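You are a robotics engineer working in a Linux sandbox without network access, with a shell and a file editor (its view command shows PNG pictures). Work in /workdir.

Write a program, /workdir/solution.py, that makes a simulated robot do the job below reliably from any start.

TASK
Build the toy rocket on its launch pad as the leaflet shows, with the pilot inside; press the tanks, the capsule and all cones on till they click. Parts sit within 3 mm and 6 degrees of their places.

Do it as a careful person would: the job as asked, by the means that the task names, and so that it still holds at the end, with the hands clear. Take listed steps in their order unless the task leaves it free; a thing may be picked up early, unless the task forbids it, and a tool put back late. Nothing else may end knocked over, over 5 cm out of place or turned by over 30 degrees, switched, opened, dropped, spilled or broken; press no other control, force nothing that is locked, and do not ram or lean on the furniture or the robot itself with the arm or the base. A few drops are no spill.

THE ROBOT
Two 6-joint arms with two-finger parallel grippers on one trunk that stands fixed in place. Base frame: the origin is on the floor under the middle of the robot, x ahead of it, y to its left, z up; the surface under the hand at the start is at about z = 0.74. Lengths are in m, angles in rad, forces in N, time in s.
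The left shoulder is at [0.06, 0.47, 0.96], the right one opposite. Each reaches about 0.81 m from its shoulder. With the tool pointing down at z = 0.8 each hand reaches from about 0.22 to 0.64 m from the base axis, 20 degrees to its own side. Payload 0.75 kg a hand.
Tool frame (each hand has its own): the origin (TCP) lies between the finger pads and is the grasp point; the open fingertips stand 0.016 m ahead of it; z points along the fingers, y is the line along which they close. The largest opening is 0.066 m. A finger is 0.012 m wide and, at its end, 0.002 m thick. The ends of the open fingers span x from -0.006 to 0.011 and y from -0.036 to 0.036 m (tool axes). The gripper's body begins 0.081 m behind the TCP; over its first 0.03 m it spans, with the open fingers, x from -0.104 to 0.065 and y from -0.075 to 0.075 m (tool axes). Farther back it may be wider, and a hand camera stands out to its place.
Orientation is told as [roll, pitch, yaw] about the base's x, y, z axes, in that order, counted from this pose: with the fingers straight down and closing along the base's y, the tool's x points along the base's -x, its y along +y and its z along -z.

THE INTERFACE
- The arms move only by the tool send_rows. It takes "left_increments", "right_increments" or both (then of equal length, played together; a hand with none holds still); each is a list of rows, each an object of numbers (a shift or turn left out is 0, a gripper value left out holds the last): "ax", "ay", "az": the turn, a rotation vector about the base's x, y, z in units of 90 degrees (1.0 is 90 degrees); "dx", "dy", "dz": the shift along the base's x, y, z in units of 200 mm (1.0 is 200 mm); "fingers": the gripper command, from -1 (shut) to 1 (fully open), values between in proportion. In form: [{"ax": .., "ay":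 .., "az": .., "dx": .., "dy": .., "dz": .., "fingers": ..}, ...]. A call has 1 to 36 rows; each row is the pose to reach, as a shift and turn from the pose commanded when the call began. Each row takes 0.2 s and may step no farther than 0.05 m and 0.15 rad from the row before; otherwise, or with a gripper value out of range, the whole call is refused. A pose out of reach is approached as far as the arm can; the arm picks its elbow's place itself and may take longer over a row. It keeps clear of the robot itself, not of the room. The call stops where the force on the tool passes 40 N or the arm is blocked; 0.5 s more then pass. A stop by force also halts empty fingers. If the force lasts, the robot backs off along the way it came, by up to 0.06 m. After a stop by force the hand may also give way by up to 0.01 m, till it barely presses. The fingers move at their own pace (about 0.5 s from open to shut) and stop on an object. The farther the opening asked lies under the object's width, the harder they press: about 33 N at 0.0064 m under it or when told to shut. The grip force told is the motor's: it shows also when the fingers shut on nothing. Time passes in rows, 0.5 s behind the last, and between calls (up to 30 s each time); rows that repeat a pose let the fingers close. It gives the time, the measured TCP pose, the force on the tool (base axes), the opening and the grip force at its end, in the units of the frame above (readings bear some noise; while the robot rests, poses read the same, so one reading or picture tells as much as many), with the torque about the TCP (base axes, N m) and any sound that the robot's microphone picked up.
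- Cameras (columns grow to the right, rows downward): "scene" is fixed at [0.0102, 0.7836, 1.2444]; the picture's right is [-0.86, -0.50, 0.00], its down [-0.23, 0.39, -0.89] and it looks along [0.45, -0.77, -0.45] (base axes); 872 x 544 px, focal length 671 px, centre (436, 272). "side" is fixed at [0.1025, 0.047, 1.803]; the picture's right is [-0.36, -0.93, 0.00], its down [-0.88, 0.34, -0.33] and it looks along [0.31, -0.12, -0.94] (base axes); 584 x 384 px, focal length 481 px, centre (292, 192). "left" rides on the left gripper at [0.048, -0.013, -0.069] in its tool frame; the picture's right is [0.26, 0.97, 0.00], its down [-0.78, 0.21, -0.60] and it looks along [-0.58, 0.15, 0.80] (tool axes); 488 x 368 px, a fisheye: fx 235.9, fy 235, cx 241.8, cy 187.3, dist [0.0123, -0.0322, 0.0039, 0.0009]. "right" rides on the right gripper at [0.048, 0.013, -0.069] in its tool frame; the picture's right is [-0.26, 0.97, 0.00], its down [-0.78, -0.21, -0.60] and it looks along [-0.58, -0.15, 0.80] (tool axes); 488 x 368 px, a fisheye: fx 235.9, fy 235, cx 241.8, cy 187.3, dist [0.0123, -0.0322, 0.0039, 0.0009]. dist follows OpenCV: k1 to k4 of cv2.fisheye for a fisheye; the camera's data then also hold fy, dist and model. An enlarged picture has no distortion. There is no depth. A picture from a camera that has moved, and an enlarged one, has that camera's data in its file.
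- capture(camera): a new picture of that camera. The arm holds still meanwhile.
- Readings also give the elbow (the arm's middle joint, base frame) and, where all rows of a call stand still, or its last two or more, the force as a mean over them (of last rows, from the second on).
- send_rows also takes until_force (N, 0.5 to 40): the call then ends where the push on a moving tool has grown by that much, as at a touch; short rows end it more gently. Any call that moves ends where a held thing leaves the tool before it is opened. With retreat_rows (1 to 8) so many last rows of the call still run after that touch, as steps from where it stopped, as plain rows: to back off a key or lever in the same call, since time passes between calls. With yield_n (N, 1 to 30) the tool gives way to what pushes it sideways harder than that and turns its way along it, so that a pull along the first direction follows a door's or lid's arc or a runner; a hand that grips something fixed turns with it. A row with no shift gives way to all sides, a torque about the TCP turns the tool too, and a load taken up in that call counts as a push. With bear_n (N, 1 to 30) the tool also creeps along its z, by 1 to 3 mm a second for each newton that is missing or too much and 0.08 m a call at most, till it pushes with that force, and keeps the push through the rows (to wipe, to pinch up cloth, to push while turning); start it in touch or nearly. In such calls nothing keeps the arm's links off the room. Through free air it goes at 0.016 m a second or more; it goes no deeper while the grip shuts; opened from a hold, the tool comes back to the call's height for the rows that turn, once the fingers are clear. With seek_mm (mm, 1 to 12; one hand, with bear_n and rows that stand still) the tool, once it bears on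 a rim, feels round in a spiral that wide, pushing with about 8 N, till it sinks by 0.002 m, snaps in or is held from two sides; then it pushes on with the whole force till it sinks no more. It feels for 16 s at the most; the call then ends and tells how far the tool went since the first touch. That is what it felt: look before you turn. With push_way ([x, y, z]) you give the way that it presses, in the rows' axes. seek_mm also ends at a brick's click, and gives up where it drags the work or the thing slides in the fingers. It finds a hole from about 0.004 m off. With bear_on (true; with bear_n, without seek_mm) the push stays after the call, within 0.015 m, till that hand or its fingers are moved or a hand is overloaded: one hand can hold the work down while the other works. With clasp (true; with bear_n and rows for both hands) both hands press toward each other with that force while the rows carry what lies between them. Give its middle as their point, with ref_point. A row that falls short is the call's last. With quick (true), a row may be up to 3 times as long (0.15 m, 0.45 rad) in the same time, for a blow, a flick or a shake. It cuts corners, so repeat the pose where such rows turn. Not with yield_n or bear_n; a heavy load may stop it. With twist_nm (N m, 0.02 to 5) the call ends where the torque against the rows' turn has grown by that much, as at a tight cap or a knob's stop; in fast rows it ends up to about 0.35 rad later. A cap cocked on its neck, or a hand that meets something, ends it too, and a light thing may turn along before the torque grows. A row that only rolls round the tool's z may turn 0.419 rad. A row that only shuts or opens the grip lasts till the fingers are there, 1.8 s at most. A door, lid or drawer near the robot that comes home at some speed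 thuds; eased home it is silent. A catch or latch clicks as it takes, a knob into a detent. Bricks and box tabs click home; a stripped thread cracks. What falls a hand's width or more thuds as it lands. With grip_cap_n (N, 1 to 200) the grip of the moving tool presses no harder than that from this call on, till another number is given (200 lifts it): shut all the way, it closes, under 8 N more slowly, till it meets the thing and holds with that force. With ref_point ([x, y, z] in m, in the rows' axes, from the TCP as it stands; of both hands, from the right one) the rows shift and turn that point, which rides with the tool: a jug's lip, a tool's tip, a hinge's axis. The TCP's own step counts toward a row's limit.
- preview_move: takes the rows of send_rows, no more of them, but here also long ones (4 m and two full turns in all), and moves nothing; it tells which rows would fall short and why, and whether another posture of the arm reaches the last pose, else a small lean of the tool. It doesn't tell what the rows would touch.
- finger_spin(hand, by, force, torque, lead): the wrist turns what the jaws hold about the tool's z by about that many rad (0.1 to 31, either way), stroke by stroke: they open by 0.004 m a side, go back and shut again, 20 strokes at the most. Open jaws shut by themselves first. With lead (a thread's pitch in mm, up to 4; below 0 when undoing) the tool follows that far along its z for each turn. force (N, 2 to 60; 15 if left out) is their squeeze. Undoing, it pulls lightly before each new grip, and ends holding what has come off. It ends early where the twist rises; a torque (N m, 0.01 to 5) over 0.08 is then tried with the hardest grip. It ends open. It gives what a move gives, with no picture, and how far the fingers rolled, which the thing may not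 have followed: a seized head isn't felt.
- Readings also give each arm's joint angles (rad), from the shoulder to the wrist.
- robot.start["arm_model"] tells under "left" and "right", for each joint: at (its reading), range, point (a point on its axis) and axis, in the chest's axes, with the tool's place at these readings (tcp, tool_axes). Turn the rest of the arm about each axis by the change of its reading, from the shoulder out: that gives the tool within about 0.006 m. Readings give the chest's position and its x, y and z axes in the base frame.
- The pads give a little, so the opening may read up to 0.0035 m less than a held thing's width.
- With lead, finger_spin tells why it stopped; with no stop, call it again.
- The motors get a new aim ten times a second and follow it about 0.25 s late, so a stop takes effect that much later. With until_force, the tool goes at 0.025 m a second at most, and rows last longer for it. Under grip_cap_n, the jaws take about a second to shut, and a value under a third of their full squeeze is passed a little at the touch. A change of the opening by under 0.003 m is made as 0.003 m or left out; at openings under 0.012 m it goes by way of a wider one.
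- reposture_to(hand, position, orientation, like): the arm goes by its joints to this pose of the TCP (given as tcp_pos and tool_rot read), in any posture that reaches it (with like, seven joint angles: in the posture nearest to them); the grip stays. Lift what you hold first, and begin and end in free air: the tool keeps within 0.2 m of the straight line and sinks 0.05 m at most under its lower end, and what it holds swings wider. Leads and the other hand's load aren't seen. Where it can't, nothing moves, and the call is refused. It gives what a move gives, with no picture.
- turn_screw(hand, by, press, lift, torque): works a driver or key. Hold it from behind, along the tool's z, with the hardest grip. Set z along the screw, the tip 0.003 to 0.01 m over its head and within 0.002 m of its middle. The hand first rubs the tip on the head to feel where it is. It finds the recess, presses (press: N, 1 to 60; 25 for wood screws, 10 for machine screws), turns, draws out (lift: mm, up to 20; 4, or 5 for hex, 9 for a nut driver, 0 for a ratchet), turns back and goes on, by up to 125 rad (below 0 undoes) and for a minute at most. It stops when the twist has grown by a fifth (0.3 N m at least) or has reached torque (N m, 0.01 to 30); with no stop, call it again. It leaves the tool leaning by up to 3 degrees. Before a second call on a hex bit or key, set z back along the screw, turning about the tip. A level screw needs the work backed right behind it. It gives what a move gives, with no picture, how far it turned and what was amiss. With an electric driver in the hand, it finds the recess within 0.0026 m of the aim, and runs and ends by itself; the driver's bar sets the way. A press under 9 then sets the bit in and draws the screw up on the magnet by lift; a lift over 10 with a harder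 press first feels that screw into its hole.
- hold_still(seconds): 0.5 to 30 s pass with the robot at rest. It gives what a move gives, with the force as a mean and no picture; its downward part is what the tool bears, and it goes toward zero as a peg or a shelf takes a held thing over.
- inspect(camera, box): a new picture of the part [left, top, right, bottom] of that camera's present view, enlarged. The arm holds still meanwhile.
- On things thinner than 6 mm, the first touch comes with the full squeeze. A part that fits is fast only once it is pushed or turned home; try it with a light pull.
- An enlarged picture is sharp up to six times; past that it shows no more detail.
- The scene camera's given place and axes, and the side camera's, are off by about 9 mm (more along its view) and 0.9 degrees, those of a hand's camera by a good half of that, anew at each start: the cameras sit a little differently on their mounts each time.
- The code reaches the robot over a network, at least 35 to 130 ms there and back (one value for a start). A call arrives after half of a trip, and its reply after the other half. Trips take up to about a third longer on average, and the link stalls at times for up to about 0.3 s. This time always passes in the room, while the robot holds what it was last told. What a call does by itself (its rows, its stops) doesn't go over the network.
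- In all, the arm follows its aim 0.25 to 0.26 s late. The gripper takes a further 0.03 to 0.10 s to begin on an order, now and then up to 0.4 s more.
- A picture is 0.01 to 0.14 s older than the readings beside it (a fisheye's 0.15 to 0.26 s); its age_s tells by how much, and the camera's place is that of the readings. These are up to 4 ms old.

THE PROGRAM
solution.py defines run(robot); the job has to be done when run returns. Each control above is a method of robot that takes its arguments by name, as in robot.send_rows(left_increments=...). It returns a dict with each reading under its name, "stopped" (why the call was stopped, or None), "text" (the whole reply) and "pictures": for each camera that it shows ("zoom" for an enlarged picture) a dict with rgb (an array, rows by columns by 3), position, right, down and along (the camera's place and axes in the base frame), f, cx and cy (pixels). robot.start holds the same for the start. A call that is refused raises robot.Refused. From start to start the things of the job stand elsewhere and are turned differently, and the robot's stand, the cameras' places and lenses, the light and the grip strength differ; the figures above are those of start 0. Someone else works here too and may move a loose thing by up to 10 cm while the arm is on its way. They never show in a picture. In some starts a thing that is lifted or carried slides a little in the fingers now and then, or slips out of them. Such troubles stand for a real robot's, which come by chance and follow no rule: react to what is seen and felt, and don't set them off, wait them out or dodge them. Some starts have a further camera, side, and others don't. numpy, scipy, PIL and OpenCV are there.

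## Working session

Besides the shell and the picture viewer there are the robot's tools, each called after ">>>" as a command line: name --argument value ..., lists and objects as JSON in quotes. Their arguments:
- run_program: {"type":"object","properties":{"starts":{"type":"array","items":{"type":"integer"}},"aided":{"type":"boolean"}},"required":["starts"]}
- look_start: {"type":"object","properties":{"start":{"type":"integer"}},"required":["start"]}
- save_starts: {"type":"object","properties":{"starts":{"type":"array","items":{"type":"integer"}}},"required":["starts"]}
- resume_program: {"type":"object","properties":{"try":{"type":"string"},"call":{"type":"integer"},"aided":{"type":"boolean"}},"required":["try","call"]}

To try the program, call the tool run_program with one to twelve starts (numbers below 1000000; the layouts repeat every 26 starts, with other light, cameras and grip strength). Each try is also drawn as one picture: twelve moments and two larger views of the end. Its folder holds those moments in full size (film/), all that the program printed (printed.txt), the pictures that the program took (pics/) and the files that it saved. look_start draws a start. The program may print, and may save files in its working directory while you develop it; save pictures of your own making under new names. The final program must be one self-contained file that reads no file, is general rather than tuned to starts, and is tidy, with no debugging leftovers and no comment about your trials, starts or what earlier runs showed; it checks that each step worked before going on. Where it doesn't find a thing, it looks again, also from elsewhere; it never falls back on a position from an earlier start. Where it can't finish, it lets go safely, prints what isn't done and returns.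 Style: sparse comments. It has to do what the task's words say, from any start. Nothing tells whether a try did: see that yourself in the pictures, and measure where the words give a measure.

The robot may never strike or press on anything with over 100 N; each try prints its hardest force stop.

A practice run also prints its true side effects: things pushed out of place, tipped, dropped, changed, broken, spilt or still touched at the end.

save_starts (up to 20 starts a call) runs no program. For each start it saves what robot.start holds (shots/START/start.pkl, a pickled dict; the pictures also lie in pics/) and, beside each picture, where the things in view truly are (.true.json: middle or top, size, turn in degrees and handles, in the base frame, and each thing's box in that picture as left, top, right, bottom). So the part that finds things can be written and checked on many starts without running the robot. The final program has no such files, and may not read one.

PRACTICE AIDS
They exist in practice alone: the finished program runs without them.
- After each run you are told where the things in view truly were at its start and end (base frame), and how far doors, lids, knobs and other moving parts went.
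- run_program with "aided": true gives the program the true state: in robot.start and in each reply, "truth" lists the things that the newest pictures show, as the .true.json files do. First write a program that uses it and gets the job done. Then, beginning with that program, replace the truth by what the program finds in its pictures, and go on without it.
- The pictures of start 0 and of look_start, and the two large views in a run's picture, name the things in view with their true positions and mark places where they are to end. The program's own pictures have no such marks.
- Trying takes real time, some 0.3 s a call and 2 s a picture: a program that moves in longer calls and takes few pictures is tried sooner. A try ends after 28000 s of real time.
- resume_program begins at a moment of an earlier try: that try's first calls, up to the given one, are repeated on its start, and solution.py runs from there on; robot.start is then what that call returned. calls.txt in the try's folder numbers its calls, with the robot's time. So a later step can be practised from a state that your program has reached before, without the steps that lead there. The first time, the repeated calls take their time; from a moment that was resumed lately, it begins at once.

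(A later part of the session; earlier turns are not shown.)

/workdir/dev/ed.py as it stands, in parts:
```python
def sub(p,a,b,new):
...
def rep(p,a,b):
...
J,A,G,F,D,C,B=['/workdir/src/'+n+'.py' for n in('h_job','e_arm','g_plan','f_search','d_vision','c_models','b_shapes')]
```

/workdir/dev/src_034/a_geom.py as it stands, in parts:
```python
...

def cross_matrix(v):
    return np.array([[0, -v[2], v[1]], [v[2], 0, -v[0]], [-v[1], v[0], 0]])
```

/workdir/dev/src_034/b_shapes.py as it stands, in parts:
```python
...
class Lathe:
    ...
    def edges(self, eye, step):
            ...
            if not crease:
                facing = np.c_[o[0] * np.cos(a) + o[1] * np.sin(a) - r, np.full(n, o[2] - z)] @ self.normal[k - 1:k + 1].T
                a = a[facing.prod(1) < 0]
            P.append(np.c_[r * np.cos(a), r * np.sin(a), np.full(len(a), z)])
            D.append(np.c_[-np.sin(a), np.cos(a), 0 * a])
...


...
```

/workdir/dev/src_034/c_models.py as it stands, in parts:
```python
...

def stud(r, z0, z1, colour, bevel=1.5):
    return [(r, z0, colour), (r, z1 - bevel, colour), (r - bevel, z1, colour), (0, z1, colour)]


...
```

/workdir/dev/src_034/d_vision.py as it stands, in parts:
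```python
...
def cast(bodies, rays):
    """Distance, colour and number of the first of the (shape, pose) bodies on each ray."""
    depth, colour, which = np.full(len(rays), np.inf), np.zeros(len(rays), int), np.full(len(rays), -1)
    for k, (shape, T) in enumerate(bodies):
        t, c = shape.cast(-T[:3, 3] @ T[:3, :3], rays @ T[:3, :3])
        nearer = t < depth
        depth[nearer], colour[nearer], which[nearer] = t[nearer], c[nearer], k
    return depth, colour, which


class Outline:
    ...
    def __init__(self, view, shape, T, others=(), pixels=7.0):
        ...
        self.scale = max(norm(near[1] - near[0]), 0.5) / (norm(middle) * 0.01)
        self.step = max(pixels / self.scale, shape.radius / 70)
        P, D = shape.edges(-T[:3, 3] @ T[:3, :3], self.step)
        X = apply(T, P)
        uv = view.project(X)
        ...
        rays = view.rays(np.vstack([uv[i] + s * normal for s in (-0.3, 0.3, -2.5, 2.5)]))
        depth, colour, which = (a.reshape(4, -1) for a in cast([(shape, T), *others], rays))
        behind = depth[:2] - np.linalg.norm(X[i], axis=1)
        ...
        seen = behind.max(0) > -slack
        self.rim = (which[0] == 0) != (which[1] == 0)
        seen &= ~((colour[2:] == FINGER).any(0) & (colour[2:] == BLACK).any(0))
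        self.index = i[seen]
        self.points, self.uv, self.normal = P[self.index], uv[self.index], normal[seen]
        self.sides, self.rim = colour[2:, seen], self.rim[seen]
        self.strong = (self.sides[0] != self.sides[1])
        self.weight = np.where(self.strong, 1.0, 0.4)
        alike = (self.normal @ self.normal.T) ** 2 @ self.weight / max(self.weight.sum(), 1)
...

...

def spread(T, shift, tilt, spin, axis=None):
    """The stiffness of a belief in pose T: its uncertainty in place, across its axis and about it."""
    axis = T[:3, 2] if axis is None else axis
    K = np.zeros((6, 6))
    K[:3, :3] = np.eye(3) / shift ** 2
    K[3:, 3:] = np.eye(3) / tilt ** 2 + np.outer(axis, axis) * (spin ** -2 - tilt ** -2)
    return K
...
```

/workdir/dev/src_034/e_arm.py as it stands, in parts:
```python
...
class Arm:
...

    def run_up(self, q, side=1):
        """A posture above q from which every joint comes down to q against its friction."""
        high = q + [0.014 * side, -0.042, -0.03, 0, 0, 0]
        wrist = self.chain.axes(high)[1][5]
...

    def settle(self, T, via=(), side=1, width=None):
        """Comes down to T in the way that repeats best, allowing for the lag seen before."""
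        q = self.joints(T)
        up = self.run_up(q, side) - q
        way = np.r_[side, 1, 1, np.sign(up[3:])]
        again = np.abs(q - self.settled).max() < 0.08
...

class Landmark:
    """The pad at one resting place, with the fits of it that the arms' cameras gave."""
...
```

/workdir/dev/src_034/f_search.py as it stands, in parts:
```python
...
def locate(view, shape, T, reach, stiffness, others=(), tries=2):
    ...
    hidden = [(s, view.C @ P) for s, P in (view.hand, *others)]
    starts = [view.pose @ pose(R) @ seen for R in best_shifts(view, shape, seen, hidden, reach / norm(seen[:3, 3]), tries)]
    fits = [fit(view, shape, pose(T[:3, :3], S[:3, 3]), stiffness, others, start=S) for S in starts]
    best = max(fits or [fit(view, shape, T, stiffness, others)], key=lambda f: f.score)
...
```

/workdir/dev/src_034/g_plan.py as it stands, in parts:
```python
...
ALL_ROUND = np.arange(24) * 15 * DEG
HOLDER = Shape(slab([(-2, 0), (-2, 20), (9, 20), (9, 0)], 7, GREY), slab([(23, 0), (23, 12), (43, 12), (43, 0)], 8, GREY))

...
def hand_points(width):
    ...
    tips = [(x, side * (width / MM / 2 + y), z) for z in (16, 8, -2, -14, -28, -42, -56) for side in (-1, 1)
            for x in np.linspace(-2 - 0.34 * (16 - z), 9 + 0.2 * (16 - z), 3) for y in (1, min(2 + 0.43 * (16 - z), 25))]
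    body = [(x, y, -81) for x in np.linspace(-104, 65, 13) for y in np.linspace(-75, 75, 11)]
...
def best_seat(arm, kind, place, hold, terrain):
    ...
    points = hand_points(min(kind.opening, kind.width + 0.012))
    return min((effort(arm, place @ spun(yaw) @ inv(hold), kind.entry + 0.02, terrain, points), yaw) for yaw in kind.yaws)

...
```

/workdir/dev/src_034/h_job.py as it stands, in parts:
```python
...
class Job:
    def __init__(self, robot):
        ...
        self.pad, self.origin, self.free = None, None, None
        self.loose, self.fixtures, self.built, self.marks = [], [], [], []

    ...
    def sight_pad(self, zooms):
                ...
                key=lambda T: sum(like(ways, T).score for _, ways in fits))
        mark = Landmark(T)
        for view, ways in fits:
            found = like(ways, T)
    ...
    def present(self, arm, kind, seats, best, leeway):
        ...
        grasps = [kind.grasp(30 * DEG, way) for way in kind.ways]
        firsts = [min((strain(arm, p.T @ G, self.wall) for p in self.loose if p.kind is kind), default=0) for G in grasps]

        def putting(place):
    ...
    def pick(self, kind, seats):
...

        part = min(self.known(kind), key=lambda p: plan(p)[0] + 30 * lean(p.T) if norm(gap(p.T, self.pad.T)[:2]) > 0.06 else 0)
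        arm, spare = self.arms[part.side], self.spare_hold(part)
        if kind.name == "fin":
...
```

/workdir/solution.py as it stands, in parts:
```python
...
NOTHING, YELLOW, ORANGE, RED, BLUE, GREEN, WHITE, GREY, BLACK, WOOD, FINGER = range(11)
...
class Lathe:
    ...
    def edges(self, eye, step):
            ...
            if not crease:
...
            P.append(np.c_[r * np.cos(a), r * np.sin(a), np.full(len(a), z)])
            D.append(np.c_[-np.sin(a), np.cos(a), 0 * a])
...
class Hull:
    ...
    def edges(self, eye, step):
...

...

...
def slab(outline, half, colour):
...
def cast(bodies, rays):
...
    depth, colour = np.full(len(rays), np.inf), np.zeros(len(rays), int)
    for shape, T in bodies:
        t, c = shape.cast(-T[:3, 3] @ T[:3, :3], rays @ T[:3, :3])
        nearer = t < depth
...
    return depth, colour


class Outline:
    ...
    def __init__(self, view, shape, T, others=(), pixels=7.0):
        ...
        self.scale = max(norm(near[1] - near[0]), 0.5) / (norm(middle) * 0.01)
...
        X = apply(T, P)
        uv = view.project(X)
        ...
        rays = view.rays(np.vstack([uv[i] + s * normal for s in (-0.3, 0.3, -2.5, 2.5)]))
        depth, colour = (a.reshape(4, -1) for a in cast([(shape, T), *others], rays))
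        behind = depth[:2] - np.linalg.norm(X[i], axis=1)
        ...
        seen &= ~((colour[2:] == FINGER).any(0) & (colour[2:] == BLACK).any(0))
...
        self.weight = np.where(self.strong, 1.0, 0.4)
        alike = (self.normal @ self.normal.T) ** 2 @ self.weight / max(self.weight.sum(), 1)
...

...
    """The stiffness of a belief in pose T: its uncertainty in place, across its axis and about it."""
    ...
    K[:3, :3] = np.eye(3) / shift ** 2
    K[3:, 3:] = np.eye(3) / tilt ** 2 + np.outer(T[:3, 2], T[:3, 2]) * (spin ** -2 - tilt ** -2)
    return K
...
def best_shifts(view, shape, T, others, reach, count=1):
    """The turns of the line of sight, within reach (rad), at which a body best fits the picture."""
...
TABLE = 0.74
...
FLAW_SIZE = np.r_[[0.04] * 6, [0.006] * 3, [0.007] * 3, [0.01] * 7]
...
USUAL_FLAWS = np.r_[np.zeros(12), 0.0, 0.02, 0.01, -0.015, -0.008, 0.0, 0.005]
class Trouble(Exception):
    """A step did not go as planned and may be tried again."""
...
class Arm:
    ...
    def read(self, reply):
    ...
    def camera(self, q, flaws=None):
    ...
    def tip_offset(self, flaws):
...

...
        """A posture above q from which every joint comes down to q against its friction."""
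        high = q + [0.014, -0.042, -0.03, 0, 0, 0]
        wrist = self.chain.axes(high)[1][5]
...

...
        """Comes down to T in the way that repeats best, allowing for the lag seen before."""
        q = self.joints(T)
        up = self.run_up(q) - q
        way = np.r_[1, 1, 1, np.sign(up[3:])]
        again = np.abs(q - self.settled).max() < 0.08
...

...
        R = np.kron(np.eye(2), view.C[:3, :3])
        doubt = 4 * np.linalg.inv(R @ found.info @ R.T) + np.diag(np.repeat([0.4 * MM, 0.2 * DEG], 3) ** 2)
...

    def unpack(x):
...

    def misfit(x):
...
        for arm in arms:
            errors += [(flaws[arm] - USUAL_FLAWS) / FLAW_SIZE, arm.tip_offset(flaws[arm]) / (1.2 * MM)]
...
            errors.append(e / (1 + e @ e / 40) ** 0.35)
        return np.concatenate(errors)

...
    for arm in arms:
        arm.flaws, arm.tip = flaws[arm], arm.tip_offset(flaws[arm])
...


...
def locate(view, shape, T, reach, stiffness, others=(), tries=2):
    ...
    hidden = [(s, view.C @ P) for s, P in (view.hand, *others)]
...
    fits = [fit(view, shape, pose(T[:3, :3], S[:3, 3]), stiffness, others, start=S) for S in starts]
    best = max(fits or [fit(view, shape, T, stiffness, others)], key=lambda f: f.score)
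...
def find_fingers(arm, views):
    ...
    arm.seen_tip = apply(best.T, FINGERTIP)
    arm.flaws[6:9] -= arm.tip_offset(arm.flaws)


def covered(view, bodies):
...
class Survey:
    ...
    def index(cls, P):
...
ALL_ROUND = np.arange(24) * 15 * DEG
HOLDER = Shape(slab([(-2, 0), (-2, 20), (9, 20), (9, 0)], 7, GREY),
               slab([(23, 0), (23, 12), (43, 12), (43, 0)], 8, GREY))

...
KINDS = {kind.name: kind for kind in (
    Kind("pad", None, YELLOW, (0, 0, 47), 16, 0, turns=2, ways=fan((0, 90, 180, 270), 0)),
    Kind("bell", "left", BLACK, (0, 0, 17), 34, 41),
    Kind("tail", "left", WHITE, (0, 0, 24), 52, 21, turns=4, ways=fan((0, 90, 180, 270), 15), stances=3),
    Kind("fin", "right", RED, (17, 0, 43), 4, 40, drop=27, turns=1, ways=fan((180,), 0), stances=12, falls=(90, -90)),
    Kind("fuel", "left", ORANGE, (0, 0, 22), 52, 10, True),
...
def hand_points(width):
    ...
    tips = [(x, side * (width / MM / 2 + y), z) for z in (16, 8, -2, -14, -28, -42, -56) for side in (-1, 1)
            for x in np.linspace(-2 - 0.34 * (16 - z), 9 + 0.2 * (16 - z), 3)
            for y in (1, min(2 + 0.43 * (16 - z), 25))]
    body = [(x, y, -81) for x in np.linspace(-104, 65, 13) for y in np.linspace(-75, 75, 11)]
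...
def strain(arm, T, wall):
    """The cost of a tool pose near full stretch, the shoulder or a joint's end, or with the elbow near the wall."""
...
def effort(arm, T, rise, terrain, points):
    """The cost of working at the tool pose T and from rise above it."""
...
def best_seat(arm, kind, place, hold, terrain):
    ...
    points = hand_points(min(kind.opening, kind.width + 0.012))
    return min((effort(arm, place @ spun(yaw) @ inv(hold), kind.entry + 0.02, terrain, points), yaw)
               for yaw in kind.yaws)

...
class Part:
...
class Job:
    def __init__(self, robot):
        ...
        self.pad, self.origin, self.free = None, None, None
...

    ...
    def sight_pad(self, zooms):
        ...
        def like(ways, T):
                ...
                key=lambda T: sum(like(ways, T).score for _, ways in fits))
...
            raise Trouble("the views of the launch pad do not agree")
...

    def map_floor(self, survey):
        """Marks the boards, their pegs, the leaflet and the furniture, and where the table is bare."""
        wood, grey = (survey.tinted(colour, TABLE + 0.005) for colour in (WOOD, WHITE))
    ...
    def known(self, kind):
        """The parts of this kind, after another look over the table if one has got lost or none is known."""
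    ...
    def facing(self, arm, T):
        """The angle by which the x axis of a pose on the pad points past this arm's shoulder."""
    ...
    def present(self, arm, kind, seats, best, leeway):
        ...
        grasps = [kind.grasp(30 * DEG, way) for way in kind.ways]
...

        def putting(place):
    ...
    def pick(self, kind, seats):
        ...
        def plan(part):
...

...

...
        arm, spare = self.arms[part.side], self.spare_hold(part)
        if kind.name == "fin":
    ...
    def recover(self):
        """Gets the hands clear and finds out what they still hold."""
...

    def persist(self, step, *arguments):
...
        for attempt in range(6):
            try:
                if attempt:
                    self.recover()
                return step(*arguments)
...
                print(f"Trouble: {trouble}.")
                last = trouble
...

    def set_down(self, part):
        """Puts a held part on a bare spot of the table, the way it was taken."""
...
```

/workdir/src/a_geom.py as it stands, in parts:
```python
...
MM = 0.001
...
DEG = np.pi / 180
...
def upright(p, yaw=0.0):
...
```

```bash
cd /workdir/dev; cp -r ../src src_034; cat > /tmp/x.py <<'EOF'
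from ed import *
GE='/workdir/src/a_geom.py'
s=open(GE).read(); s=s[:s.index('\n\ndef cross_matrix')]; open(GE,'w').write(s)
# shapes
rep(B,'''                facing = np.c_[o[0] * np.cos(a) + o[1] * np.sin(a) - r, np.full(n, o[2] - z)] @ self.normal[k - 1:k + 1].T
                a = a[facing.prod(1) < 0]
''','''                sight = np.c_[o[0] * np.cos(a) + o[1] * np.sin(a) - r, np.full(n, o[2] - z)]
                a = a[(sight @ self.normal[k - 1:k + 1].T).prod(1) < 0]
''')
rep(C,'''def stud(r, z0, z1, colour, bevel=1.5):
    return [(r, z0, colour), (r, z1 - bevel, colour), (r - bevel, z1, colour), (0, z1, colour)]''','''def stud(r, z0, z1, colour):
    return [(r, z0, colour), (r, z1 - 1.5, colour), (r - 1.5, z1, colour), (0, z1, colour)]''')
# vision
rep(D,'''    """Distance, colour and number of the first of the (shape, pose) bodies on each ray."""
    depth, colour, which = np.full(len(rays), np.inf), np.zeros(len(rays), int), np.full(len(rays), -1)
    for k, (shape, T) in enumerate(bodies):
''','''    """Distance and colour of the first of the (shape, pose) bodies on each ray."""
    depth, colour = np.full(len(rays), np.inf), np.zeros(len(rays), int)
    for shape, T in bodies:
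''')
rep(D,'''        depth[nearer], colour[nearer], which[nearer] = t[nearer], c[nearer], k
    return depth, colour, which
''','''        depth[nearer], colour[nearer] = t[nearer], c[nearer]
    return depth, colour
''')
rep(D,'''        self.step = max(pixels / self.scale, shape.radius / 70)
        P, D = shape.edges(-T[:3, 3] @ T[:3, :3], self.step)
''','''        P, D = shape.edges(-T[:3, 3] @ T[:3, :3], max(pixels / self.scale, shape.radius / 70))
''')
rep(D,"depth, colour, which = (a.reshape(4, -1)","depth, colour = (a.reshape(4, -1)")
rep(D,"        self.rim = (which[0] == 0) != (which[1] == 0)\n","")
rep(D,'''        self.index = i[seen]
        self.points, self.uv, self.normal = P[self.index], uv[self.index], normal[seen]
        self.sides, self.rim = colour[2:, seen], self.rim[seen]
        self.strong = (self.sides[0] != self.sides[1])
''','''        self.points, self.uv, self.normal, self.sides = P[i[seen]], uv[i[seen]], normal[seen], colour[2:, seen]
        self.strong = self.sides[0] != self.sides[1]
''')
rep(D,'def spread(T, shift, tilt, spin, axis=None):','def spread(T, shift, tilt, spin):')
rep(D,"    axis = T[:3, 2] if axis is None else axis\n","")
rep(D,"np.outer(axis, axis) * (spin","np.outer(T[:3, 2], T[:3, 2]) * (spin")
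# arm
rep(A,"def run_up(self, q, side=1):","def run_up(self, q):")
rep(A,"[0.014 * side, -0.042","[0.014, -0.042")
rep(A,"def settle(self, T, via=(), side=1, width=None):","def settle(self, T, via=(), width=None):")
rep(A,"self.run_up(q, side) - q","self.run_up(q) - q")
rep(A,"np.r_[side, 1, 1, np.sign(up[3:])]","np.r_[1, 1, 1, np.sign(up[3:])]")
sub(A,'class Landmark:',None,'''def calibrate(arms, T, sightings):
    """Fits the arms' flaws and the pad's place to (view, fit) sightings of it; gives that place and their misses."""
    n, seen = len(USUAL_FLAWS) * len(arms), []
    for view, found in sightings:
        R = np.kron(np.eye(2), view.C[:3, :3])
        doubt = 4 * np.linalg.inv(R @ found.info @ R.T) + np.diag(np.repeat([0.4 * MM, 0.2 * DEG], 3) ** 2)
        seen.append((view.arm, view.q, view.C @ found.T, np.linalg.cholesky(np.linalg.inv(doubt)).T))

    def unpack(x):
        return dict(zip(arms, x[:n].reshape(len(arms), -1))), upright(x[n:n + 3], x[n + 3])

    def misfit(x):
        flaws, place = unpack(x)
        errors = [[(place[2, 3] - TABLE) / (2 * MM)]]
        for arm in arms:
            errors += [(flaws[arm] - USUAL_FLAWS) / FLAW_SIZE, arm.tip_offset(flaws[arm]) / (1.2 * MM)]
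        for arm, q, S, weight in seen:
            e = weight @ gap(inv(arm.camera(q, flaws[arm])) @ place, S)
            errors.append(e / (1 + e @ e / 40) ** 0.35)
        return np.concatenate(errors)

    x = np.concatenate([arm.flaws for arm in arms] + [[*T[:2, 3], TABLE, heading(T[:3, 0])]])
    flaws, place = unpack(least_squares(misfit, x, x_scale=0.01, max_nfev=15, ftol=1e-3).x)
    for arm in arms:
        arm.flaws, arm.tip = flaws[arm], arm.tip_offset(flaws[arm])
    return place, np.array([norm(gap(arm.camera(q) @ S, place)[:3]) for arm, q, S, _ in seen])
''')
sub(J,'        mark = Landmark(T)\n','    def map_floor','''        sightings = [(view, like(ways, T)) for view, ways in fits]
        for _, found in sightings:
            found.T = found.T @ spun(np.pi * (found.T[:3, 0] @ T[:3, 0] < 0))
        T, misses = calibrate(list(self.arms.values()), T, sightings)
        print("     misses", (misses * 1e3).round(1))  # dbg
        if np.mean(misses < 0.004) < 0.6:
            raise Trouble("the views of the launch pad do not agree")
        self.pad, self.origin = Part(KINDS["pad"], T), T[:3, 3]

''')
rep(J,"self.loose, self.fixtures, self.built, self.marks = [], [], [], []","self.loose, self.fixtures, self.built = [], [], []")
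# search
rep(F,'''    starts = [view.pose @ pose(R) @ seen for R in best_shifts(view, shape, seen, hidden, reach / norm(seen[:3, 3]), tries)]
''','''    turns = best_shifts(view, shape, seen, hidden, reach / norm(seen[:3, 3]), tries)
    starts = [view.pose @ pose(R) @ seen for R in turns]
''')
rep(F,'''    arm.flaws[6:9] -= arm.tip_offset(arm.flaws)
    return best
''','''    arm.flaws[6:9] -= arm.tip_offset(arm.flaws)
''')
# plan
rep(G,"7, GREY), slab([(23, 0)","7, GREY),\n               slab([(23, 0)")
rep(G,"0.2 * (16 - z), 3) for y in","0.2 * (16 - z), 3)\n            for y in")
rep(G,'''    return min((effort(arm, place @ spun(yaw) @ inv(hold), kind.entry + 0.02, terrain, points), yaw) for yaw in kind.yaws)''','''    return min((effort(arm, place @ spun(yaw) @ inv(hold), kind.entry + 0.02, terrain, points), yaw)
               for yaw in kind.yaws)''')
# job
rep(J,'''        firsts = [min((strain(arm, p.T @ G, self.wall) for p in self.loose if p.kind is kind), default=0) for G in grasps]
''','''        poses = [p.T for p in self.loose if p.kind is kind]
        firsts = [min((strain(arm, T @ G, self.wall) for T in poses), default=0) for G in grasps]
''')
rep(J,'''        part = min(self.known(kind), key=lambda p: plan(p)[0] + 30 * lean(p.T) if norm(gap(p.T, self.pad.T)[:2]) > 0.06 else 0)
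''','''        def bother(part):
            on_pad = norm(gap(part.T, self.pad.T)[:2]) < 0.06
            return 0 if on_pad else plan(part)[0] + 30 * lean(part.T)

        part = min(self.known(kind), key=bother)
''')
sub(J,'    def persist(','    def set_down','''    def persist(self, step, *arguments):
        """Does a step, and does it again after trouble or after a fit or plan that has no solution."""
        for attempt in range(6):
            try:
                if attempt:
                    self.recover()
                return step(*arguments)
            except (Trouble, ValueError, IndexError) as trouble:
                print(f"Trouble: {trouble}.")
                last = trouble
        raise Trouble(last)

''')
EOF
PYTHONPATH=. python /tmp/x.py && sed -i 's/,(np.array(job.marks\[0\].misses())\*1e3).round(1)//' main.py main_drop.py; cd ..; python build.py; awk 'length>120{print FILENAME": "FNR": "$0}' solution.py; python dev/unused.py; grep -n "settle(" solution.py; grep -n "U6\|dbg" solution.py; cat dev/vis.py | head -30
```

```text
1961 lines
801:    def settle(self, T, via=(), width=None):
1553:            arm.settle(above, self.over(arm, above) if far else (), width=by.opening)
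1561:            arm.settle(by.reach(part.T, grasp))
1707:            arm.settle(goal, self.over(arm, goal, part) if first and not k else ())
1711:            arm.settle(self.pad.T @ raised(place, kind.entry + 0.005) @ inv(part.hold))
1935:        arm.settle(goal, self.over(arm, goal, part))
import os,pickle,sys,time,glob,json
for _p in sorted(glob.glob(os.environ.get('SRC','/workdir/src')+'/*.py')): exec(compile(open(_p).read(),_p,'exec'))
np.set_printoptions(precision=4,suppress=True,linewidth=200,legacy='1.25')
def draw(view,bodies,k=2,others=(),gamma=0.7):
    im=cv2.resize(np.clip(255*(view.rgb/255)**gamma,0,255).astype('u1')[...,::-1],None,fx=k,fy=k,interpolation=cv2.INTER_CUBIC).copy()
    for i,(s,T) in enumerate(bodies):
        l=Outline(view,s,T,[b for j,b in enumerate(bodies) if j!=i]+list(others),pixels=5)
        for p,st in zip(l.uv,l.strong):
            cv2.circle(im,tuple(np.round(((p+0.5)*k-0.5)*16).astype(int)),12,(0,255,0) if st else (255,0,255),-1,cv2.LINE_AA,4)
    return im
sys.path.insert(0,'/workdir')
from mont import mont
U6=np.array([1e3]*3+[1/DEG]*3)
class _U(pickle.Unpickler):
    def find_class(s,m,n): return globals()[n] if n in globals() and m in('vis','solution','__main__','program') else super().find_class(m,n)
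def unpickle(f): return _U(open(f,'rb')).load()
def review(picture,arm,q,width):
    v=View(picture,arm.gain); v.arm,v.q,v.width=arm,q,width; return arm.placed(v)
```

```bash
cd /workdir; cp solution.py dev/solution_035.py; rm -rf dev/src_035; cp -r src dev/src_035; python -c "
import importlib.util,time
t=time.time(); s=importlib.util.spec_from_file_location('s','solution.py'); m=importlib.util.module_from_spec(s); s.loader.exec_module(m); print('ok',time.time()-t)"
```

```text
ok 0.652172327041626
```

>>> run_program --starts '[107,108,109,110,111,112,113,114,115,116]'

```text
start 107: the program ran to its end; ended at 903 s after 531 calls; force stops 0; side effects: none; picture: runs/035_start107/film.png
truly, at the start (base frame, m): launch pad middle [0.394, -0.096, 0.768], turned -73.0 degrees; engine bell middle [0.27, 0.284, 0.755], turned 154.0 degrees; tail section middle [0.322, 0.217, 0.773], turned -90.0 degrees; rocket fin middle [0.334, -0.291, 0.777], turned -107.0 degrees; rocket fin middle [0.298, -0.406, 0.777], turned -107.0 degrees; rocket fin middle [0.383, -0.307, 0.777], turned -107.0 degrees; rocket fin middle [0.347, -0.421, 0.777], turned -107.0 degrees; side booster middle [0.517, -0.308, 0.805], turned -107.0 degrees; side booster middle [0.457, -0.499, 0.805], turned -107.0 degrees; booster yoke middle [0.447, -0.391, 0.763], turned -107.0 degrees; toy pilot middle [0.464, 0.122, 0.762], turned 157.0 degrees; fuel tank middle [0.322, 0.129, 0.774], turned -90.0 degrees; booster cone middle [0.454, -0.289, 0.761], turned -107.0 degrees; booster cone middle [0.368, -0.49, 0.761], turned 138.0 degrees; oxygen tank middle [0.511, 0.342, 0.767], turned -12.0 degrees; adapter cone middle [0.436, 0.274, 0.761], turned -16.0 degrees
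truly, at the end (base frame, m): launch pad middle [0.379, -0.024, 0.768], turned 149.0 degrees; engine bell middle [0.379, -0.024, 0.766], turned 66.0 degrees; tail section middle [0.379, -0.024, 0.803], turned 150.0 degrees; rocket fin middle [0.342, -0.034, 0.788], turned -165.0 degrees; rocket fin middle [0.389, -0.061, 0.788], turned -75.0 degrees; rocket fin middle [0.416, -0.014, 0.788], turned 15.0 degrees; rocket fin middle [0.369, 0.013, 0.788], turned 105.0 degrees; side booster middle [0.344, -0.003, 0.815], turned -62.0 degrees; side booster middle [0.414, -0.045, 0.815], turned -108.0 degrees; booster yoke middle [0.379, -0.024, 0.863], turned 149.0 degrees; toy pilot middle [0.379, -0.024, 0.948], turned 96.0 degrees; fuel tank middle [0.379, -0.024, 0.848], turned -40.0 degrees; booster cone middle [0.414, -0.045, 0.881], turned -167.0 degrees; booster cone middle [0.344, -0.003, 0.881], turned -87.0 degrees; oxygen tank middle [0.379, -0.024, 0.887], turned -87.0 degrees; adapter cone middle [0.379, -0.024, 0.913], turned -1.0 degrees
The rocket is built.

start 108: the program ran to its end; ended at 1056 s after 597 calls; force stops 0; side effects: none; picture: runs/035_start108/film.png
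truly, at the start (base frame, m): launch pad middle [0.478, 0.012, 0.768], turned -79.0 degrees; engine bell middle [0.367, 0.378, 0.756], turned -96.0 degrees; tail section middle [0.359, 0.29, 0.773], turned -96.0 degrees; rocket fin middle [0.363, -0.244, 0.777], turned -88.0 degrees; rocket fin middle [0.368, -0.364, 0.777], turned -88.0 degrees; rocket fin middle [0.415, -0.242, 0.777], turned -88.0 degrees; rocket fin middle [0.42, -0.362, 0.777], turned -88.0 degrees; side booster middle [0.541, -0.198, 0.805], turned -88.0 degrees; side booster middle [0.549, -0.398, 0.805], turned -88.0 degrees; booster yoke middle [0.503, -0.3, 0.763], turned -88.0 degrees; toy pilot middle [0.542, 0.259, 0.762], turned -174.0 degrees; fuel tank middle [0.35, 0.202, 0.774], turned -96.0 degrees; booster cone middle [0.314, -0.318, 0.758], turned 13.0 degrees; booster cone middle [0.437, -0.436, 0.761], turned 74.0 degrees; oxygen tank middle [0.486, 0.363, 0.767], turned 161.0 degrees; adapter cone middle [0.442, 0.282, 0.761], turned -96.0 degrees
truly, at the end (base frame, m): launch pad middle [0.383, -0.012, 0.768], turned 148.0 degrees; engine bell middle [0.383, -0.012, 0.766], turned -5.0 degrees; tail section middle [0.383, -0.012, 0.803], turned 148.0 degrees; rocket fin middle [0.346, -0.021, 0.788], turned -167.0 degrees; rocket fin middle [0.42, -0.004, 0.788], turned 13.0 degrees; rocket fin middle [0.391, -0.05, 0.788], turned -77.0 degrees; rocket fin middle [0.375, 0.025, 0.788], turned 103.0 degrees; side booster middle [0.348, 0.01, 0.815], turned -59.0 degrees; side booster middle [0.417, -0.034, 0.815], turned -91.0 degrees; booster yoke middle [0.383, -0.012, 0.863], turned -32.0 degrees; toy pilot middle [0.383, -0.012, 0.948], turned 168.0 degrees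; fuel tank middle [0.383, -0.012, 0.848], turned -65.0 degrees; booster cone middle [0.348, 0.01, 0.881], turned -141.0 degrees; booster cone middle [0.417, -0.034, 0.881], turned 117.0 degrees; oxygen tank middle [0.383, -0.012, 0.887], turned 174.0 degrees; adapter cone middle [0.383, -0.012, 0.913], turned -67.0 degrees
Trouble: the fingers did not close on the fin.
The rocket is built.

start 109: the program ran to its end; ended at 1115 s after 622 calls; force stops 0; side effects: none; picture: runs/035_start109/film.png
truly, at the start (base frame, m): launch pad middle [0.619, 0.086, 0.768], turned -101.0 degrees; engine bell middle [0.632, 0.504, 0.755], turned 160.0 degrees; tail section middle [0.468, 0.365, 0.773], turned -90.0 degrees; rocket fin middle [0.465, -0.144, 0.777], turned -90.0 degrees; rocket fin middle [0.465, -0.264, 0.777], turned -90.0 degrees; rocket fin middle [0.517, -0.145, 0.777], turned -90.0 degrees; rocket fin middle [0.517, -0.265, 0.777], turned -90.0 degrees; side booster middle [0.646, -0.107, 0.805], turned -90.0 degrees; side booster middle [0.645, -0.307, 0.805], turned -90.0 degrees; booster yoke middle [0.603, -0.206, 0.763], turned -90.0 degrees; toy pilot middle [0.631, 0.374, 0.762], turned -16.0 degrees; fuel tank middle [0.468, 0.277, 0.774], turned -90.0 degrees; booster cone middle [0.429, -0.362, 0.755], turned 36.0 degrees; booster cone middle [0.533, -0.35, 0.759], turned -86.0 degrees; oxygen tank middle [0.461, 0.509, 0.766], turned 122.0 degrees; adapter cone middle [0.552, 0.365, 0.761], turned -90.0 degrees
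truly, at the end (base frame, m): launch pad middle [0.423, 0.049, 0.768], turned 115.0 degrees; engine bell middle [0.423, 0.05, 0.766], turned -156.0 degrees; tail section middle [0.423, 0.049, 0.803], turned 114.0 degrees; rocket fin middle [0.437, 0.085, 0.788], turned 69.0 degrees; rocket fin middle [0.459, 0.036, 0.788], turned -21.0 degrees; rocket fin middle [0.409, 0.014, 0.788], turned -111.0 degrees; rocket fin middle [0.387, 0.063, 0.788], turned 159.0 degrees; side booster middle [0.406, 0.087, 0.815], turned -34.0 degrees; side booster middle [0.44, 0.012, 0.815], turned -43.0 degrees; booster yoke middle [0.423, 0.05, 0.863], turned -65.0 degrees; toy pilot middle [0.422, 0.049, 0.948], turned -51.0 degrees; fuel tank middle [0.423, 0.049, 0.848], turned -156.0 degrees; booster cone middle [0.44, 0.012, 0.881], turned -149.0 degrees; booster cone middle [0.406, 0.087, 0.881], turned 56.0 degrees; oxygen tank middle [0.423, 0.049, 0.887], turned -19.0 degrees; adapter cone middle [0.423, 0.049, 0.913], turned -111.0 degrees
Trouble: the pad is not where it was.
The rocket is built.

start 110: the program ran to its end; ended at 1045 s after 586 calls; force stops 0; side effects: none; picture: runs/035_start110/film.png
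truly, at the start (base frame, m): launch pad middle [0.556, 0.002, 0.768], turned -111.0 degrees; engine bell middle [0.6, 0.367, 0.756], turned 103.0 degrees; tail section middle [0.399, 0.321, 0.773], turned 170.0 degrees; rocket fin middle [0.406, -0.25, 0.777], turned -88.0 degrees; rocket fin middle [0.411, -0.37, 0.777], turned -88.0 degrees; rocket fin middle [0.458, -0.248, 0.777], turned -88.0 degrees; rocket fin middle [0.463, -0.368, 0.777], turned -88.0 degrees; side booster middle [0.584, -0.204, 0.805], turned -88.0 degrees; side booster middle [0.593, -0.404, 0.805], turned -88.0 degrees; booster yoke middle [0.546, -0.306, 0.763], turned -88.0 degrees; toy pilot middle [0.58, 0.286, 0.762], turned 129.0 degrees; fuel tank middle [0.418, 0.177, 0.774], turned -90.0 degrees; booster cone middle [0.518, -0.207, 0.761], turned -88.0 degrees; booster cone middle [0.502, -0.44, 0.761], turned -159.0 degrees; oxygen tank middle [0.462, 0.413, 0.765], turned 70.0 degrees; adapter cone middle [0.518, 0.32, 0.761], turned -74.0 degrees
truly, at the end (base frame, m): launch pad middle [0.37, -0.023, 0.768], turned 153.0 degrees; engine bell middle [0.37, -0.023, 0.766], turned -164.0 degrees; tail section middle [0.37, -0.023, 0.803], turned 63.0 degrees; rocket fin middle [0.357, 0.013, 0.788], turned 108.0 degrees; rocket fin middle [0.333, -0.035, 0.788], turned -162.0 degrees; rocket fin middle [0.381, -0.06, 0.788], turned -72.0 degrees; rocket fin middle [0.406, -0.012, 0.788], turned 18.0 degrees; side booster middle [0.333, -0.004, 0.815], turned -112.0 degrees; side booster middle [0.407, -0.042, 0.815], turned -70.0 degrees; booster yoke middle [0.37, -0.023, 0.863], turned -27.0 degrees; toy pilot middle [0.37, -0.024, 0.948], turned 131.0 degrees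; fuel tank middle [0.37, -0.023, 0.848], turned -56.0 degrees; booster cone middle [0.407, -0.042, 0.881], turned -100.0 degrees; booster cone middle [0.333, -0.004, 0.881], turned -171.0 degrees; oxygen tank middle [0.37, -0.023, 0.887], turned 67.0 degrees; adapter cone middle [0.37, -0.023, 0.913], turned -69.0 degrees
Trouble: the oxygen is not where it was.
The rocket is built.

start 111: the program ran to its end; ended at 898 s after 532 calls; force stops 0; side effects: none; picture: runs/035_start111/film.png
truly, at the start (base frame, m): launch pad middle [0.526, 0.017, 0.768], turned -96.0 degrees; engine bell middle [0.407, 0.362, 0.754], turned -48.0 degrees; tail section middle [0.473, 0.259, 0.773], turned -86.0 degrees; rocket fin middle [0.478, -0.201, 0.777], turned -108.0 degrees; rocket fin middle [0.44, -0.315, 0.777], turned -108.0 degrees; rocket fin middle [0.527, -0.217, 0.777], turned -108.0 degrees; rocket fin middle [0.49, -0.331, 0.777], turned -108.0 degrees; side booster middle [0.661, -0.22, 0.805], turned -108.0 degrees; side booster middle [0.599, -0.41, 0.805], turned -108.0 degrees; booster yoke middle [0.59, -0.302, 0.763], turned -108.0 degrees; toy pilot middle [0.62, 0.173, 0.762], turned 136.0 degrees; fuel tank middle [0.479, 0.171, 0.774], turned -86.0 degrees; booster cone middle [0.598, -0.199, 0.761], turned -108.0 degrees; booster cone middle [0.498, -0.403, 0.761], turned 144.0 degrees; oxygen tank middle [0.597, 0.347, 0.767], turned 12.0 degrees; adapter cone middle [0.557, 0.265, 0.761], turned -86.0 degrees
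truly, at the end (base frame, m): launch pad middle [0.422, -0.03, 0.768], turned 142.0 degrees; engine bell middle [0.422, -0.03, 0.766], turned -125.0 degrees; tail section middle [0.422, -0.03, 0.803], turned 143.0 degrees; rocket fin middle [0.416, 0.008, 0.788], turned 98.0 degrees; rocket fin middle [0.384, -0.036, 0.788], turned -172.0 degrees; rocket fin middle [0.46, -0.025, 0.788], turned 8.0 degrees; rocket fin middle [0.427, -0.068, 0.788], turned -82.0 degrees; side booster middle [0.389, -0.005, 0.815], turned -83.0 degrees; side booster middle [0.455, -0.055, 0.815], turned -56.0 degrees; booster yoke middle [0.422, -0.03, 0.863], turned -37.0 degrees; toy pilot middle [0.421, -0.03, 0.948], turned 84.0 degrees; fuel tank middle [0.422, -0.03, 0.848], turned -61.0 degrees; booster cone middle [0.389, -0.005, 0.881], turned -24.0 degrees; booster cone middle [0.455, -0.055, 0.881], turned 93.0 degrees; oxygen tank middle [0.422, -0.03, 0.887], turned -56.0 degrees; adapter cone middle [0.422, -0.03, 0.913], turned -74.0 degrees
The rocket is built.

start 112: the program ran to its end; ended at 906 s after 520 calls; force stops 0; side effects: none; picture: runs/035_start112/film.png
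truly, at the start (base frame, m): launch pad middle [0.524, 0.008, 0.768], turned -94.0 degrees; engine bell middle [0.472, 0.45, 0.756], turned 12.0 degrees; tail section middle [0.464, 0.32, 0.773], turned -98.0 degrees; rocket fin middle [0.464, -0.184, 0.777], turned -90.0 degrees; rocket fin middle [0.464, -0.304, 0.777], turned -90.0 degrees; rocket fin middle [0.516, -0.184, 0.777], turned -90.0 degrees; rocket fin middle [0.516, -0.304, 0.777], turned -90.0 degrees; side booster middle [0.644, -0.146, 0.805], turned -90.0 degrees; side booster middle [0.644, -0.346, 0.805], turned -90.0 degrees; booster yoke middle [0.602, -0.246, 0.763], turned -90.0 degrees; toy pilot middle [0.6, 0.21, 0.762], turned 176.0 degrees; fuel tank middle [0.453, 0.233, 0.774], turned -98.0 degrees; booster cone middle [0.408, -0.243, 0.758], turned -154.0 degrees; booster cone middle [0.43, -0.325, 0.761], turned 80.0 degrees; oxygen tank middle [0.613, 0.403, 0.767], turned 4.0 degrees; adapter cone middle [0.548, 0.309, 0.761], turned -98.0 degrees
truly, at the end (base frame, m): launch pad middle [0.426, -0.002, 0.768], turned 151.0 degrees; engine bell middle [0.426, -0.003, 0.766], turned 92.0 degrees; tail section middle [0.426, -0.003, 0.803], turned -29.0 degrees; rocket fin middle [0.415, 0.034, 0.788], turned 106.0 degrees; rocket fin middle [0.462, 0.008, 0.788], turned 16.0 degrees; rocket fin middle [0.436, -0.039, 0.788], turned -74.0 degrees; rocket fin middle [0.389, -0.014, 0.788], turned -164.0 degrees; side booster middle [0.39, 0.017, 0.815], turned -135.0 degrees; side booster middle [0.462, -0.022, 0.815], turned -30.0 degrees; booster yoke middle [0.426, -0.002, 0.863], turned -29.0 degrees; toy pilot middle [0.426, -0.002, 0.948], turned 123.0 degrees;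 fuel tank middle [0.426, -0.003, 0.848], turned -155.0 degrees; booster cone middle [0.462, -0.022, 0.881], turned 84.0 degrees; booster cone middle [0.39, 0.017, 0.881], turned -53.0 degrees; oxygen tank middle [0.426, -0.003, 0.887], turned -55.0 degrees; adapter cone middle [0.426, -0.003, 0.913], turned -82.0 degrees
The rocket is built.

start 113: the program ran to its end; ended at 891 s after 504 calls; force stops 0; side effects: none; picture: runs/035_start113/film.png
truly, at the start (base frame, m): launch pad middle [0.545, -0.036, 0.768], turned -103.0 degrees; engine bell middle [0.61, 0.412, 0.754], turned 67.0 degrees; tail section middle [0.434, 0.235, 0.773], turned -78.0 degrees; rocket fin middle [0.432, -0.256, 0.777], turned -85.0 degrees; rocket fin middle [0.442, -0.376, 0.777], turned -85.0 degrees; rocket fin middle [0.484, -0.252, 0.777], turned -85.0 degrees; rocket fin middle [0.494, -0.372, 0.777], turned -85.0 degrees; side booster middle [0.609, -0.203, 0.805], turned -85.0 degrees; side booster middle [0.625, -0.403, 0.805], turned -85.0 degrees; booster yoke middle [0.575, -0.307, 0.763], turned -85.0 degrees; toy pilot middle [0.615, 0.307, 0.762], turned -84.0 degrees; fuel tank middle [0.452, 0.149, 0.774], turned -78.0 degrees; booster cone middle [0.543, -0.209, 0.761], turned -85.0 degrees; booster cone middle [0.548, -0.393, 0.761], turned 162.0 degrees; oxygen tank middle [0.363, 0.301, 0.766], turned -80.0 degrees; adapter cone middle [0.516, 0.253, 0.761], turned -78.0 degrees
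truly, at the end (base frame, m): launch pad middle [0.368, -0.03, 0.768], turned 153.0 degrees; engine bell middle [0.369, -0.03, 0.766], turned -139.0 degrees; tail section middle [0.368, -0.03, 0.803], turned 152.0 degrees; rocket fin middle [0.405, -0.019, 0.788], turned 17.0 degrees; rocket fin middle [0.332, -0.041, 0.788], turned -163.0 degrees; rocket fin middle [0.357, 0.006, 0.788], turned 107.0 degrees; rocket fin middle [0.38, -0.066, 0.788], turned -73.0 degrees; side booster middle [0.332, -0.011, 0.815], turned -124.0 degrees; side booster middle [0.405, -0.048, 0.815], turned -79.0 degrees; booster yoke middle [0.369, -0.03, 0.863], turned -27.0 degrees; toy pilot middle [0.369, -0.03, 0.948], turned -147.0 degrees; fuel tank middle [0.368, -0.03, 0.848], turned -59.0 degrees; booster cone middle [0.332, -0.011, 0.881], turned -95.0 degrees; booster cone middle [0.405, -0.048, 0.881], turned 170.0 degrees; oxygen tank middle [0.368, -0.03, 0.887], turned 32.0 degrees; adapter cone middle [0.368, -0.03, 0.913], turned -73.0 degrees
The rocket is built.

start 114: the program ran to its end; ended at 1021 s after 571 calls; force stops 0; side effects: none; picture: runs/035_start114/film.png
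truly, at the start (base frame, m): launch pad middle [0.578, -0.041, 0.768], turned -75.0 degrees; engine bell middle [0.431, 0.338, 0.756], turned 84.0 degrees; tail section middle [0.468, 0.265, 0.773], turned -90.0 degrees; rocket fin middle [0.475, -0.253, 0.777], turned -100.0 degrees; rocket fin middle [0.453, -0.371, 0.777], turned -100.0 degrees; rocket fin middle [0.526, -0.262, 0.777], turned -100.0 degrees; rocket fin middle [0.504, -0.38, 0.777], turned -100.0 degrees; side booster middle [0.659, -0.247, 0.805], turned -100.0 degrees; side booster middle [0.623, -0.444, 0.805], turned -100.0 degrees; booster yoke middle [0.599, -0.338, 0.763], turned -100.0 degrees; toy pilot middle [0.634, 0.309, 0.762], turned -90.0 degrees; fuel tank middle [0.468, 0.177, 0.774], turned -90.0 degrees; booster cone middle [0.414, -0.277, 0.758], turned -61.0 degrees; booster cone middle [0.453, -0.459, 0.758], turned -122.0 degrees; oxygen tank middle [0.67, 0.381, 0.767], turned -76.0 degrees; adapter cone middle [0.552, 0.265, 0.761], turned -90.0 degrees
truly, at the end (base frame, m): launch pad middle [0.425, -0.026, 0.768], turned 145.0 degrees; engine bell middle [0.425, -0.026, 0.766], turned -86.0 degrees; tail section middle [0.425, -0.026, 0.803], turned 145.0 degrees; rocket fin middle [0.419, 0.012, 0.788], turned 100.0 degrees; rocket fin middle [0.387, -0.033, 0.788], turned -170.0 degrees; rocket fin middle [0.462, -0.02, 0.788], turned 10.0 degrees; rocket fin middle [0.431, -0.064, 0.788], turned -80.0 degrees; side booster middle [0.391, -0.001, 0.815], turned -74.0 degrees; side booster middle [0.458, -0.049, 0.815], turned -46.0 degrees; booster yoke middle [0.425, -0.025, 0.863], turned -36.0 degrees; toy pilot middle [0.425, -0.025, 0.948], turned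 -153.0 degrees; fuel tank middle [0.425, -0.026, 0.848], turned -156.0 degrees; booster cone middle [0.391, -0.001, 0.881], turned -98.0 degrees; oxygen tank middle [0.425, -0.026, 0.887], turned -123.0 degrees; adapter cone middle [0.425, -0.026, 0.913], turned -80.0 degrees; crew capsule middle [0.425, -0.026, 0.935], turned -155.0 degrees
The rocket is built.

start 115: the program ran to its end; ended at 1133 s after 634 calls; force stops 0; side effects: none; picture: runs/035_start115/film.png
truly, at the start (base frame, m): launch pad middle [0.369, -0.041, 0.768], turned -108.0 degrees; engine bell middle [0.519, 0.317, 0.756], turned -115.0 degrees; tail section middle [0.318, 0.215, 0.773], turned -90.0 degrees; rocket fin middle [0.321, -0.324, 0.777], turned -99.0 degrees; rocket fin middle [0.302, -0.442, 0.777], turned -99.0 degrees; rocket fin middle [0.372, -0.332, 0.777], turned -99.0 degrees; rocket fin middle [0.353, -0.45, 0.777], turned -99.0 degrees; side booster middle [0.505, -0.314, 0.805], turned -99.0 degrees; side booster middle [0.473, -0.512, 0.805], turned -99.0 degrees; booster yoke middle [0.447, -0.406, 0.763], turned -99.0 degrees; toy pilot middle [0.465, 0.237, 0.762], turned -111.0 degrees; fuel tank middle [0.318, 0.127, 0.774], turned -90.0 degrees; booster cone middle [0.27, -0.49, 0.761], turned 137.0 degrees; booster cone middle [0.345, -0.507, 0.761], turned 126.0 degrees; oxygen tank middle [0.426, 0.361, 0.765], turned 169.0 degrees; adapter cone middle [0.402, 0.215, 0.761], turned -90.0 degrees
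truly, at the end (base frame, m): launch pad middle [0.364, -0.037, 0.768], turned 147.0 degrees; engine bell middle [0.364, -0.037, 0.766], turned 5.0 degrees; tail section middle [0.364, -0.038, 0.803], turned 147.0 degrees; rocket fin middle [0.327, -0.046, 0.788], turned -168.0 degrees; rocket fin middle [0.401, -0.03, 0.788], turned 12.0 degrees; rocket fin middle [0.356, 0.0, 0.788], turned 102.0 degrees; rocket fin middle [0.372, -0.075, 0.788], turned -78.0 degrees; side booster middle [0.398, -0.06, 0.815], turned -132.0 degrees; side booster middle [0.329, -0.015, 0.815], turned -119.0 degrees; booster yoke middle [0.364, -0.037, 0.863], turned -33.0 degrees; toy pilot middle [0.364, -0.037, 0.948], turned 165.0 degrees; fuel tank middle [0.364, -0.038, 0.848], turned -31.0 degrees; booster cone middle [0.329, -0.015, 0.881], turned -18.0 degrees; booster cone middle [0.398, -0.06, 0.881], turned -145.0 degrees; oxygen tank middle [0.364, -0.038, 0.887], turned 47.0 degrees; adapter cone middle [0.364, -0.038, 0.913], turned 149.0 degrees
The rocket is built.

start 116: the program ran to its end; ended at 1012 s after 564 calls; force stops 0; side effects: none; picture: runs/035_start116/film.png
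truly, at the start (base frame, m): launch pad middle [0.581, -0.002, 0.768], turned -69.0 degrees; engine bell middle [0.468, 0.403, 0.756], turned -90.0 degrees; tail section middle [0.468, 0.315, 0.773], turned -90.0 degrees; rocket fin middle [0.478, -0.192, 0.777], turned -91.0 degrees; rocket fin middle [0.476, -0.312, 0.777], turned -91.0 degrees; rocket fin middle [0.53, -0.193, 0.777], turned -91.0 degrees; rocket fin middle [0.528, -0.313, 0.777], turned -91.0 degrees; side booster middle [0.659, -0.156, 0.805], turned -91.0 degrees; side booster middle [0.655, -0.356, 0.805], turned -91.0 degrees; booster yoke middle [0.615, -0.256, 0.763], turned -91.0 degrees; toy pilot middle [0.578, 0.225, 0.762], turned 71.0 degrees; fuel tank middle [0.468, 0.227, 0.774], turned -90.0 degrees; booster cone middle [0.438, -0.408, 0.755], turned 80.0 degrees; booster cone middle [0.426, -0.333, 0.759], turned 167.0 degrees; oxygen tank middle [0.658, 0.448, 0.767], turned -81.0 degrees; adapter cone middle [0.552, 0.315, 0.761], turned -90.0 degrees
truly, at the end (base frame, m): launch pad middle [0.418, -0.02, 0.768], turned 144.0 degrees; engine bell middle [0.418, -0.02, 0.766], turned 104.0 degrees; tail section middle [0.418, -0.021, 0.803], turned 144.0 degrees; rocket fin middle [0.424, -0.058, 0.788], turned -81.0 degrees; rocket fin middle [0.38, -0.026, 0.788], turned -171.0 degrees; rocket fin middle [0.412, 0.017, 0.788], turned 99.0 degrees; rocket fin middle [0.455, -0.015, 0.788], turned 9.0 degrees; side booster middle [0.385, 0.004, 0.815], turned -113.0 degrees; side booster middle [0.451, -0.044, 0.815], turned -54.0 degrees; booster yoke middle [0.418, -0.02, 0.863], turned -36.0 degrees; toy pilot middle [0.417, -0.021, 0.948], turned 6.0 degrees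; fuel tank middle [0.418, -0.021, 0.848], turned -67.0 degrees; booster cone middle [0.451, -0.044, 0.881], turned 14.0 degrees; booster cone middle [0.385, 0.004, 0.881], turned 86.0 degrees; oxygen tank middle [0.418, -0.02, 0.887], turned -162.0 degrees; adapter cone middle [0.418, -0.02, 0.913], turned -96.0 degrees
The rocket is built.
```

```bash
cd /workdir; ls runs/035_start114 runs/035_start114/film; python - <<'EOF'
import cv2,glob,numpy as np
print([ (f.split('/')[-1],cv2.imread(f).shape) for f in sorted(glob.glob('runs/035_start114/film/*.png'))][-4:], cv2.imread('runs/035_start114/film.png').shape)
EOF
ls runs/035_start114/pics | tail -6; cmp solution.py runs/035_start114/solution.py && echo same
```

```text
runs/035_start114:
calls.txt
film
film.png
pics
printed.txt
solution.py

runs/035_start114/film:
00_0s.png
01_29s.png
02_104s.png
03_141s.png
04_184s.png
05_231s.png
06_330s.png
07_417s.png
08_519s.png
09_641s.png
10_887s.png
11_1021s.png
[('08_519s.png', (400, 640, 3)), ('09_641s.png', (400, 640, 3)), ('10_887s.png', (400, 640, 3)), ('11_1021s.png', (400, 640, 3))] (1000, 1280, 3)
607_zoom.json
607_zoom.png
610_zoom.json
610_zoom.png
618_zoom.json
618_zoom.png
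same
```

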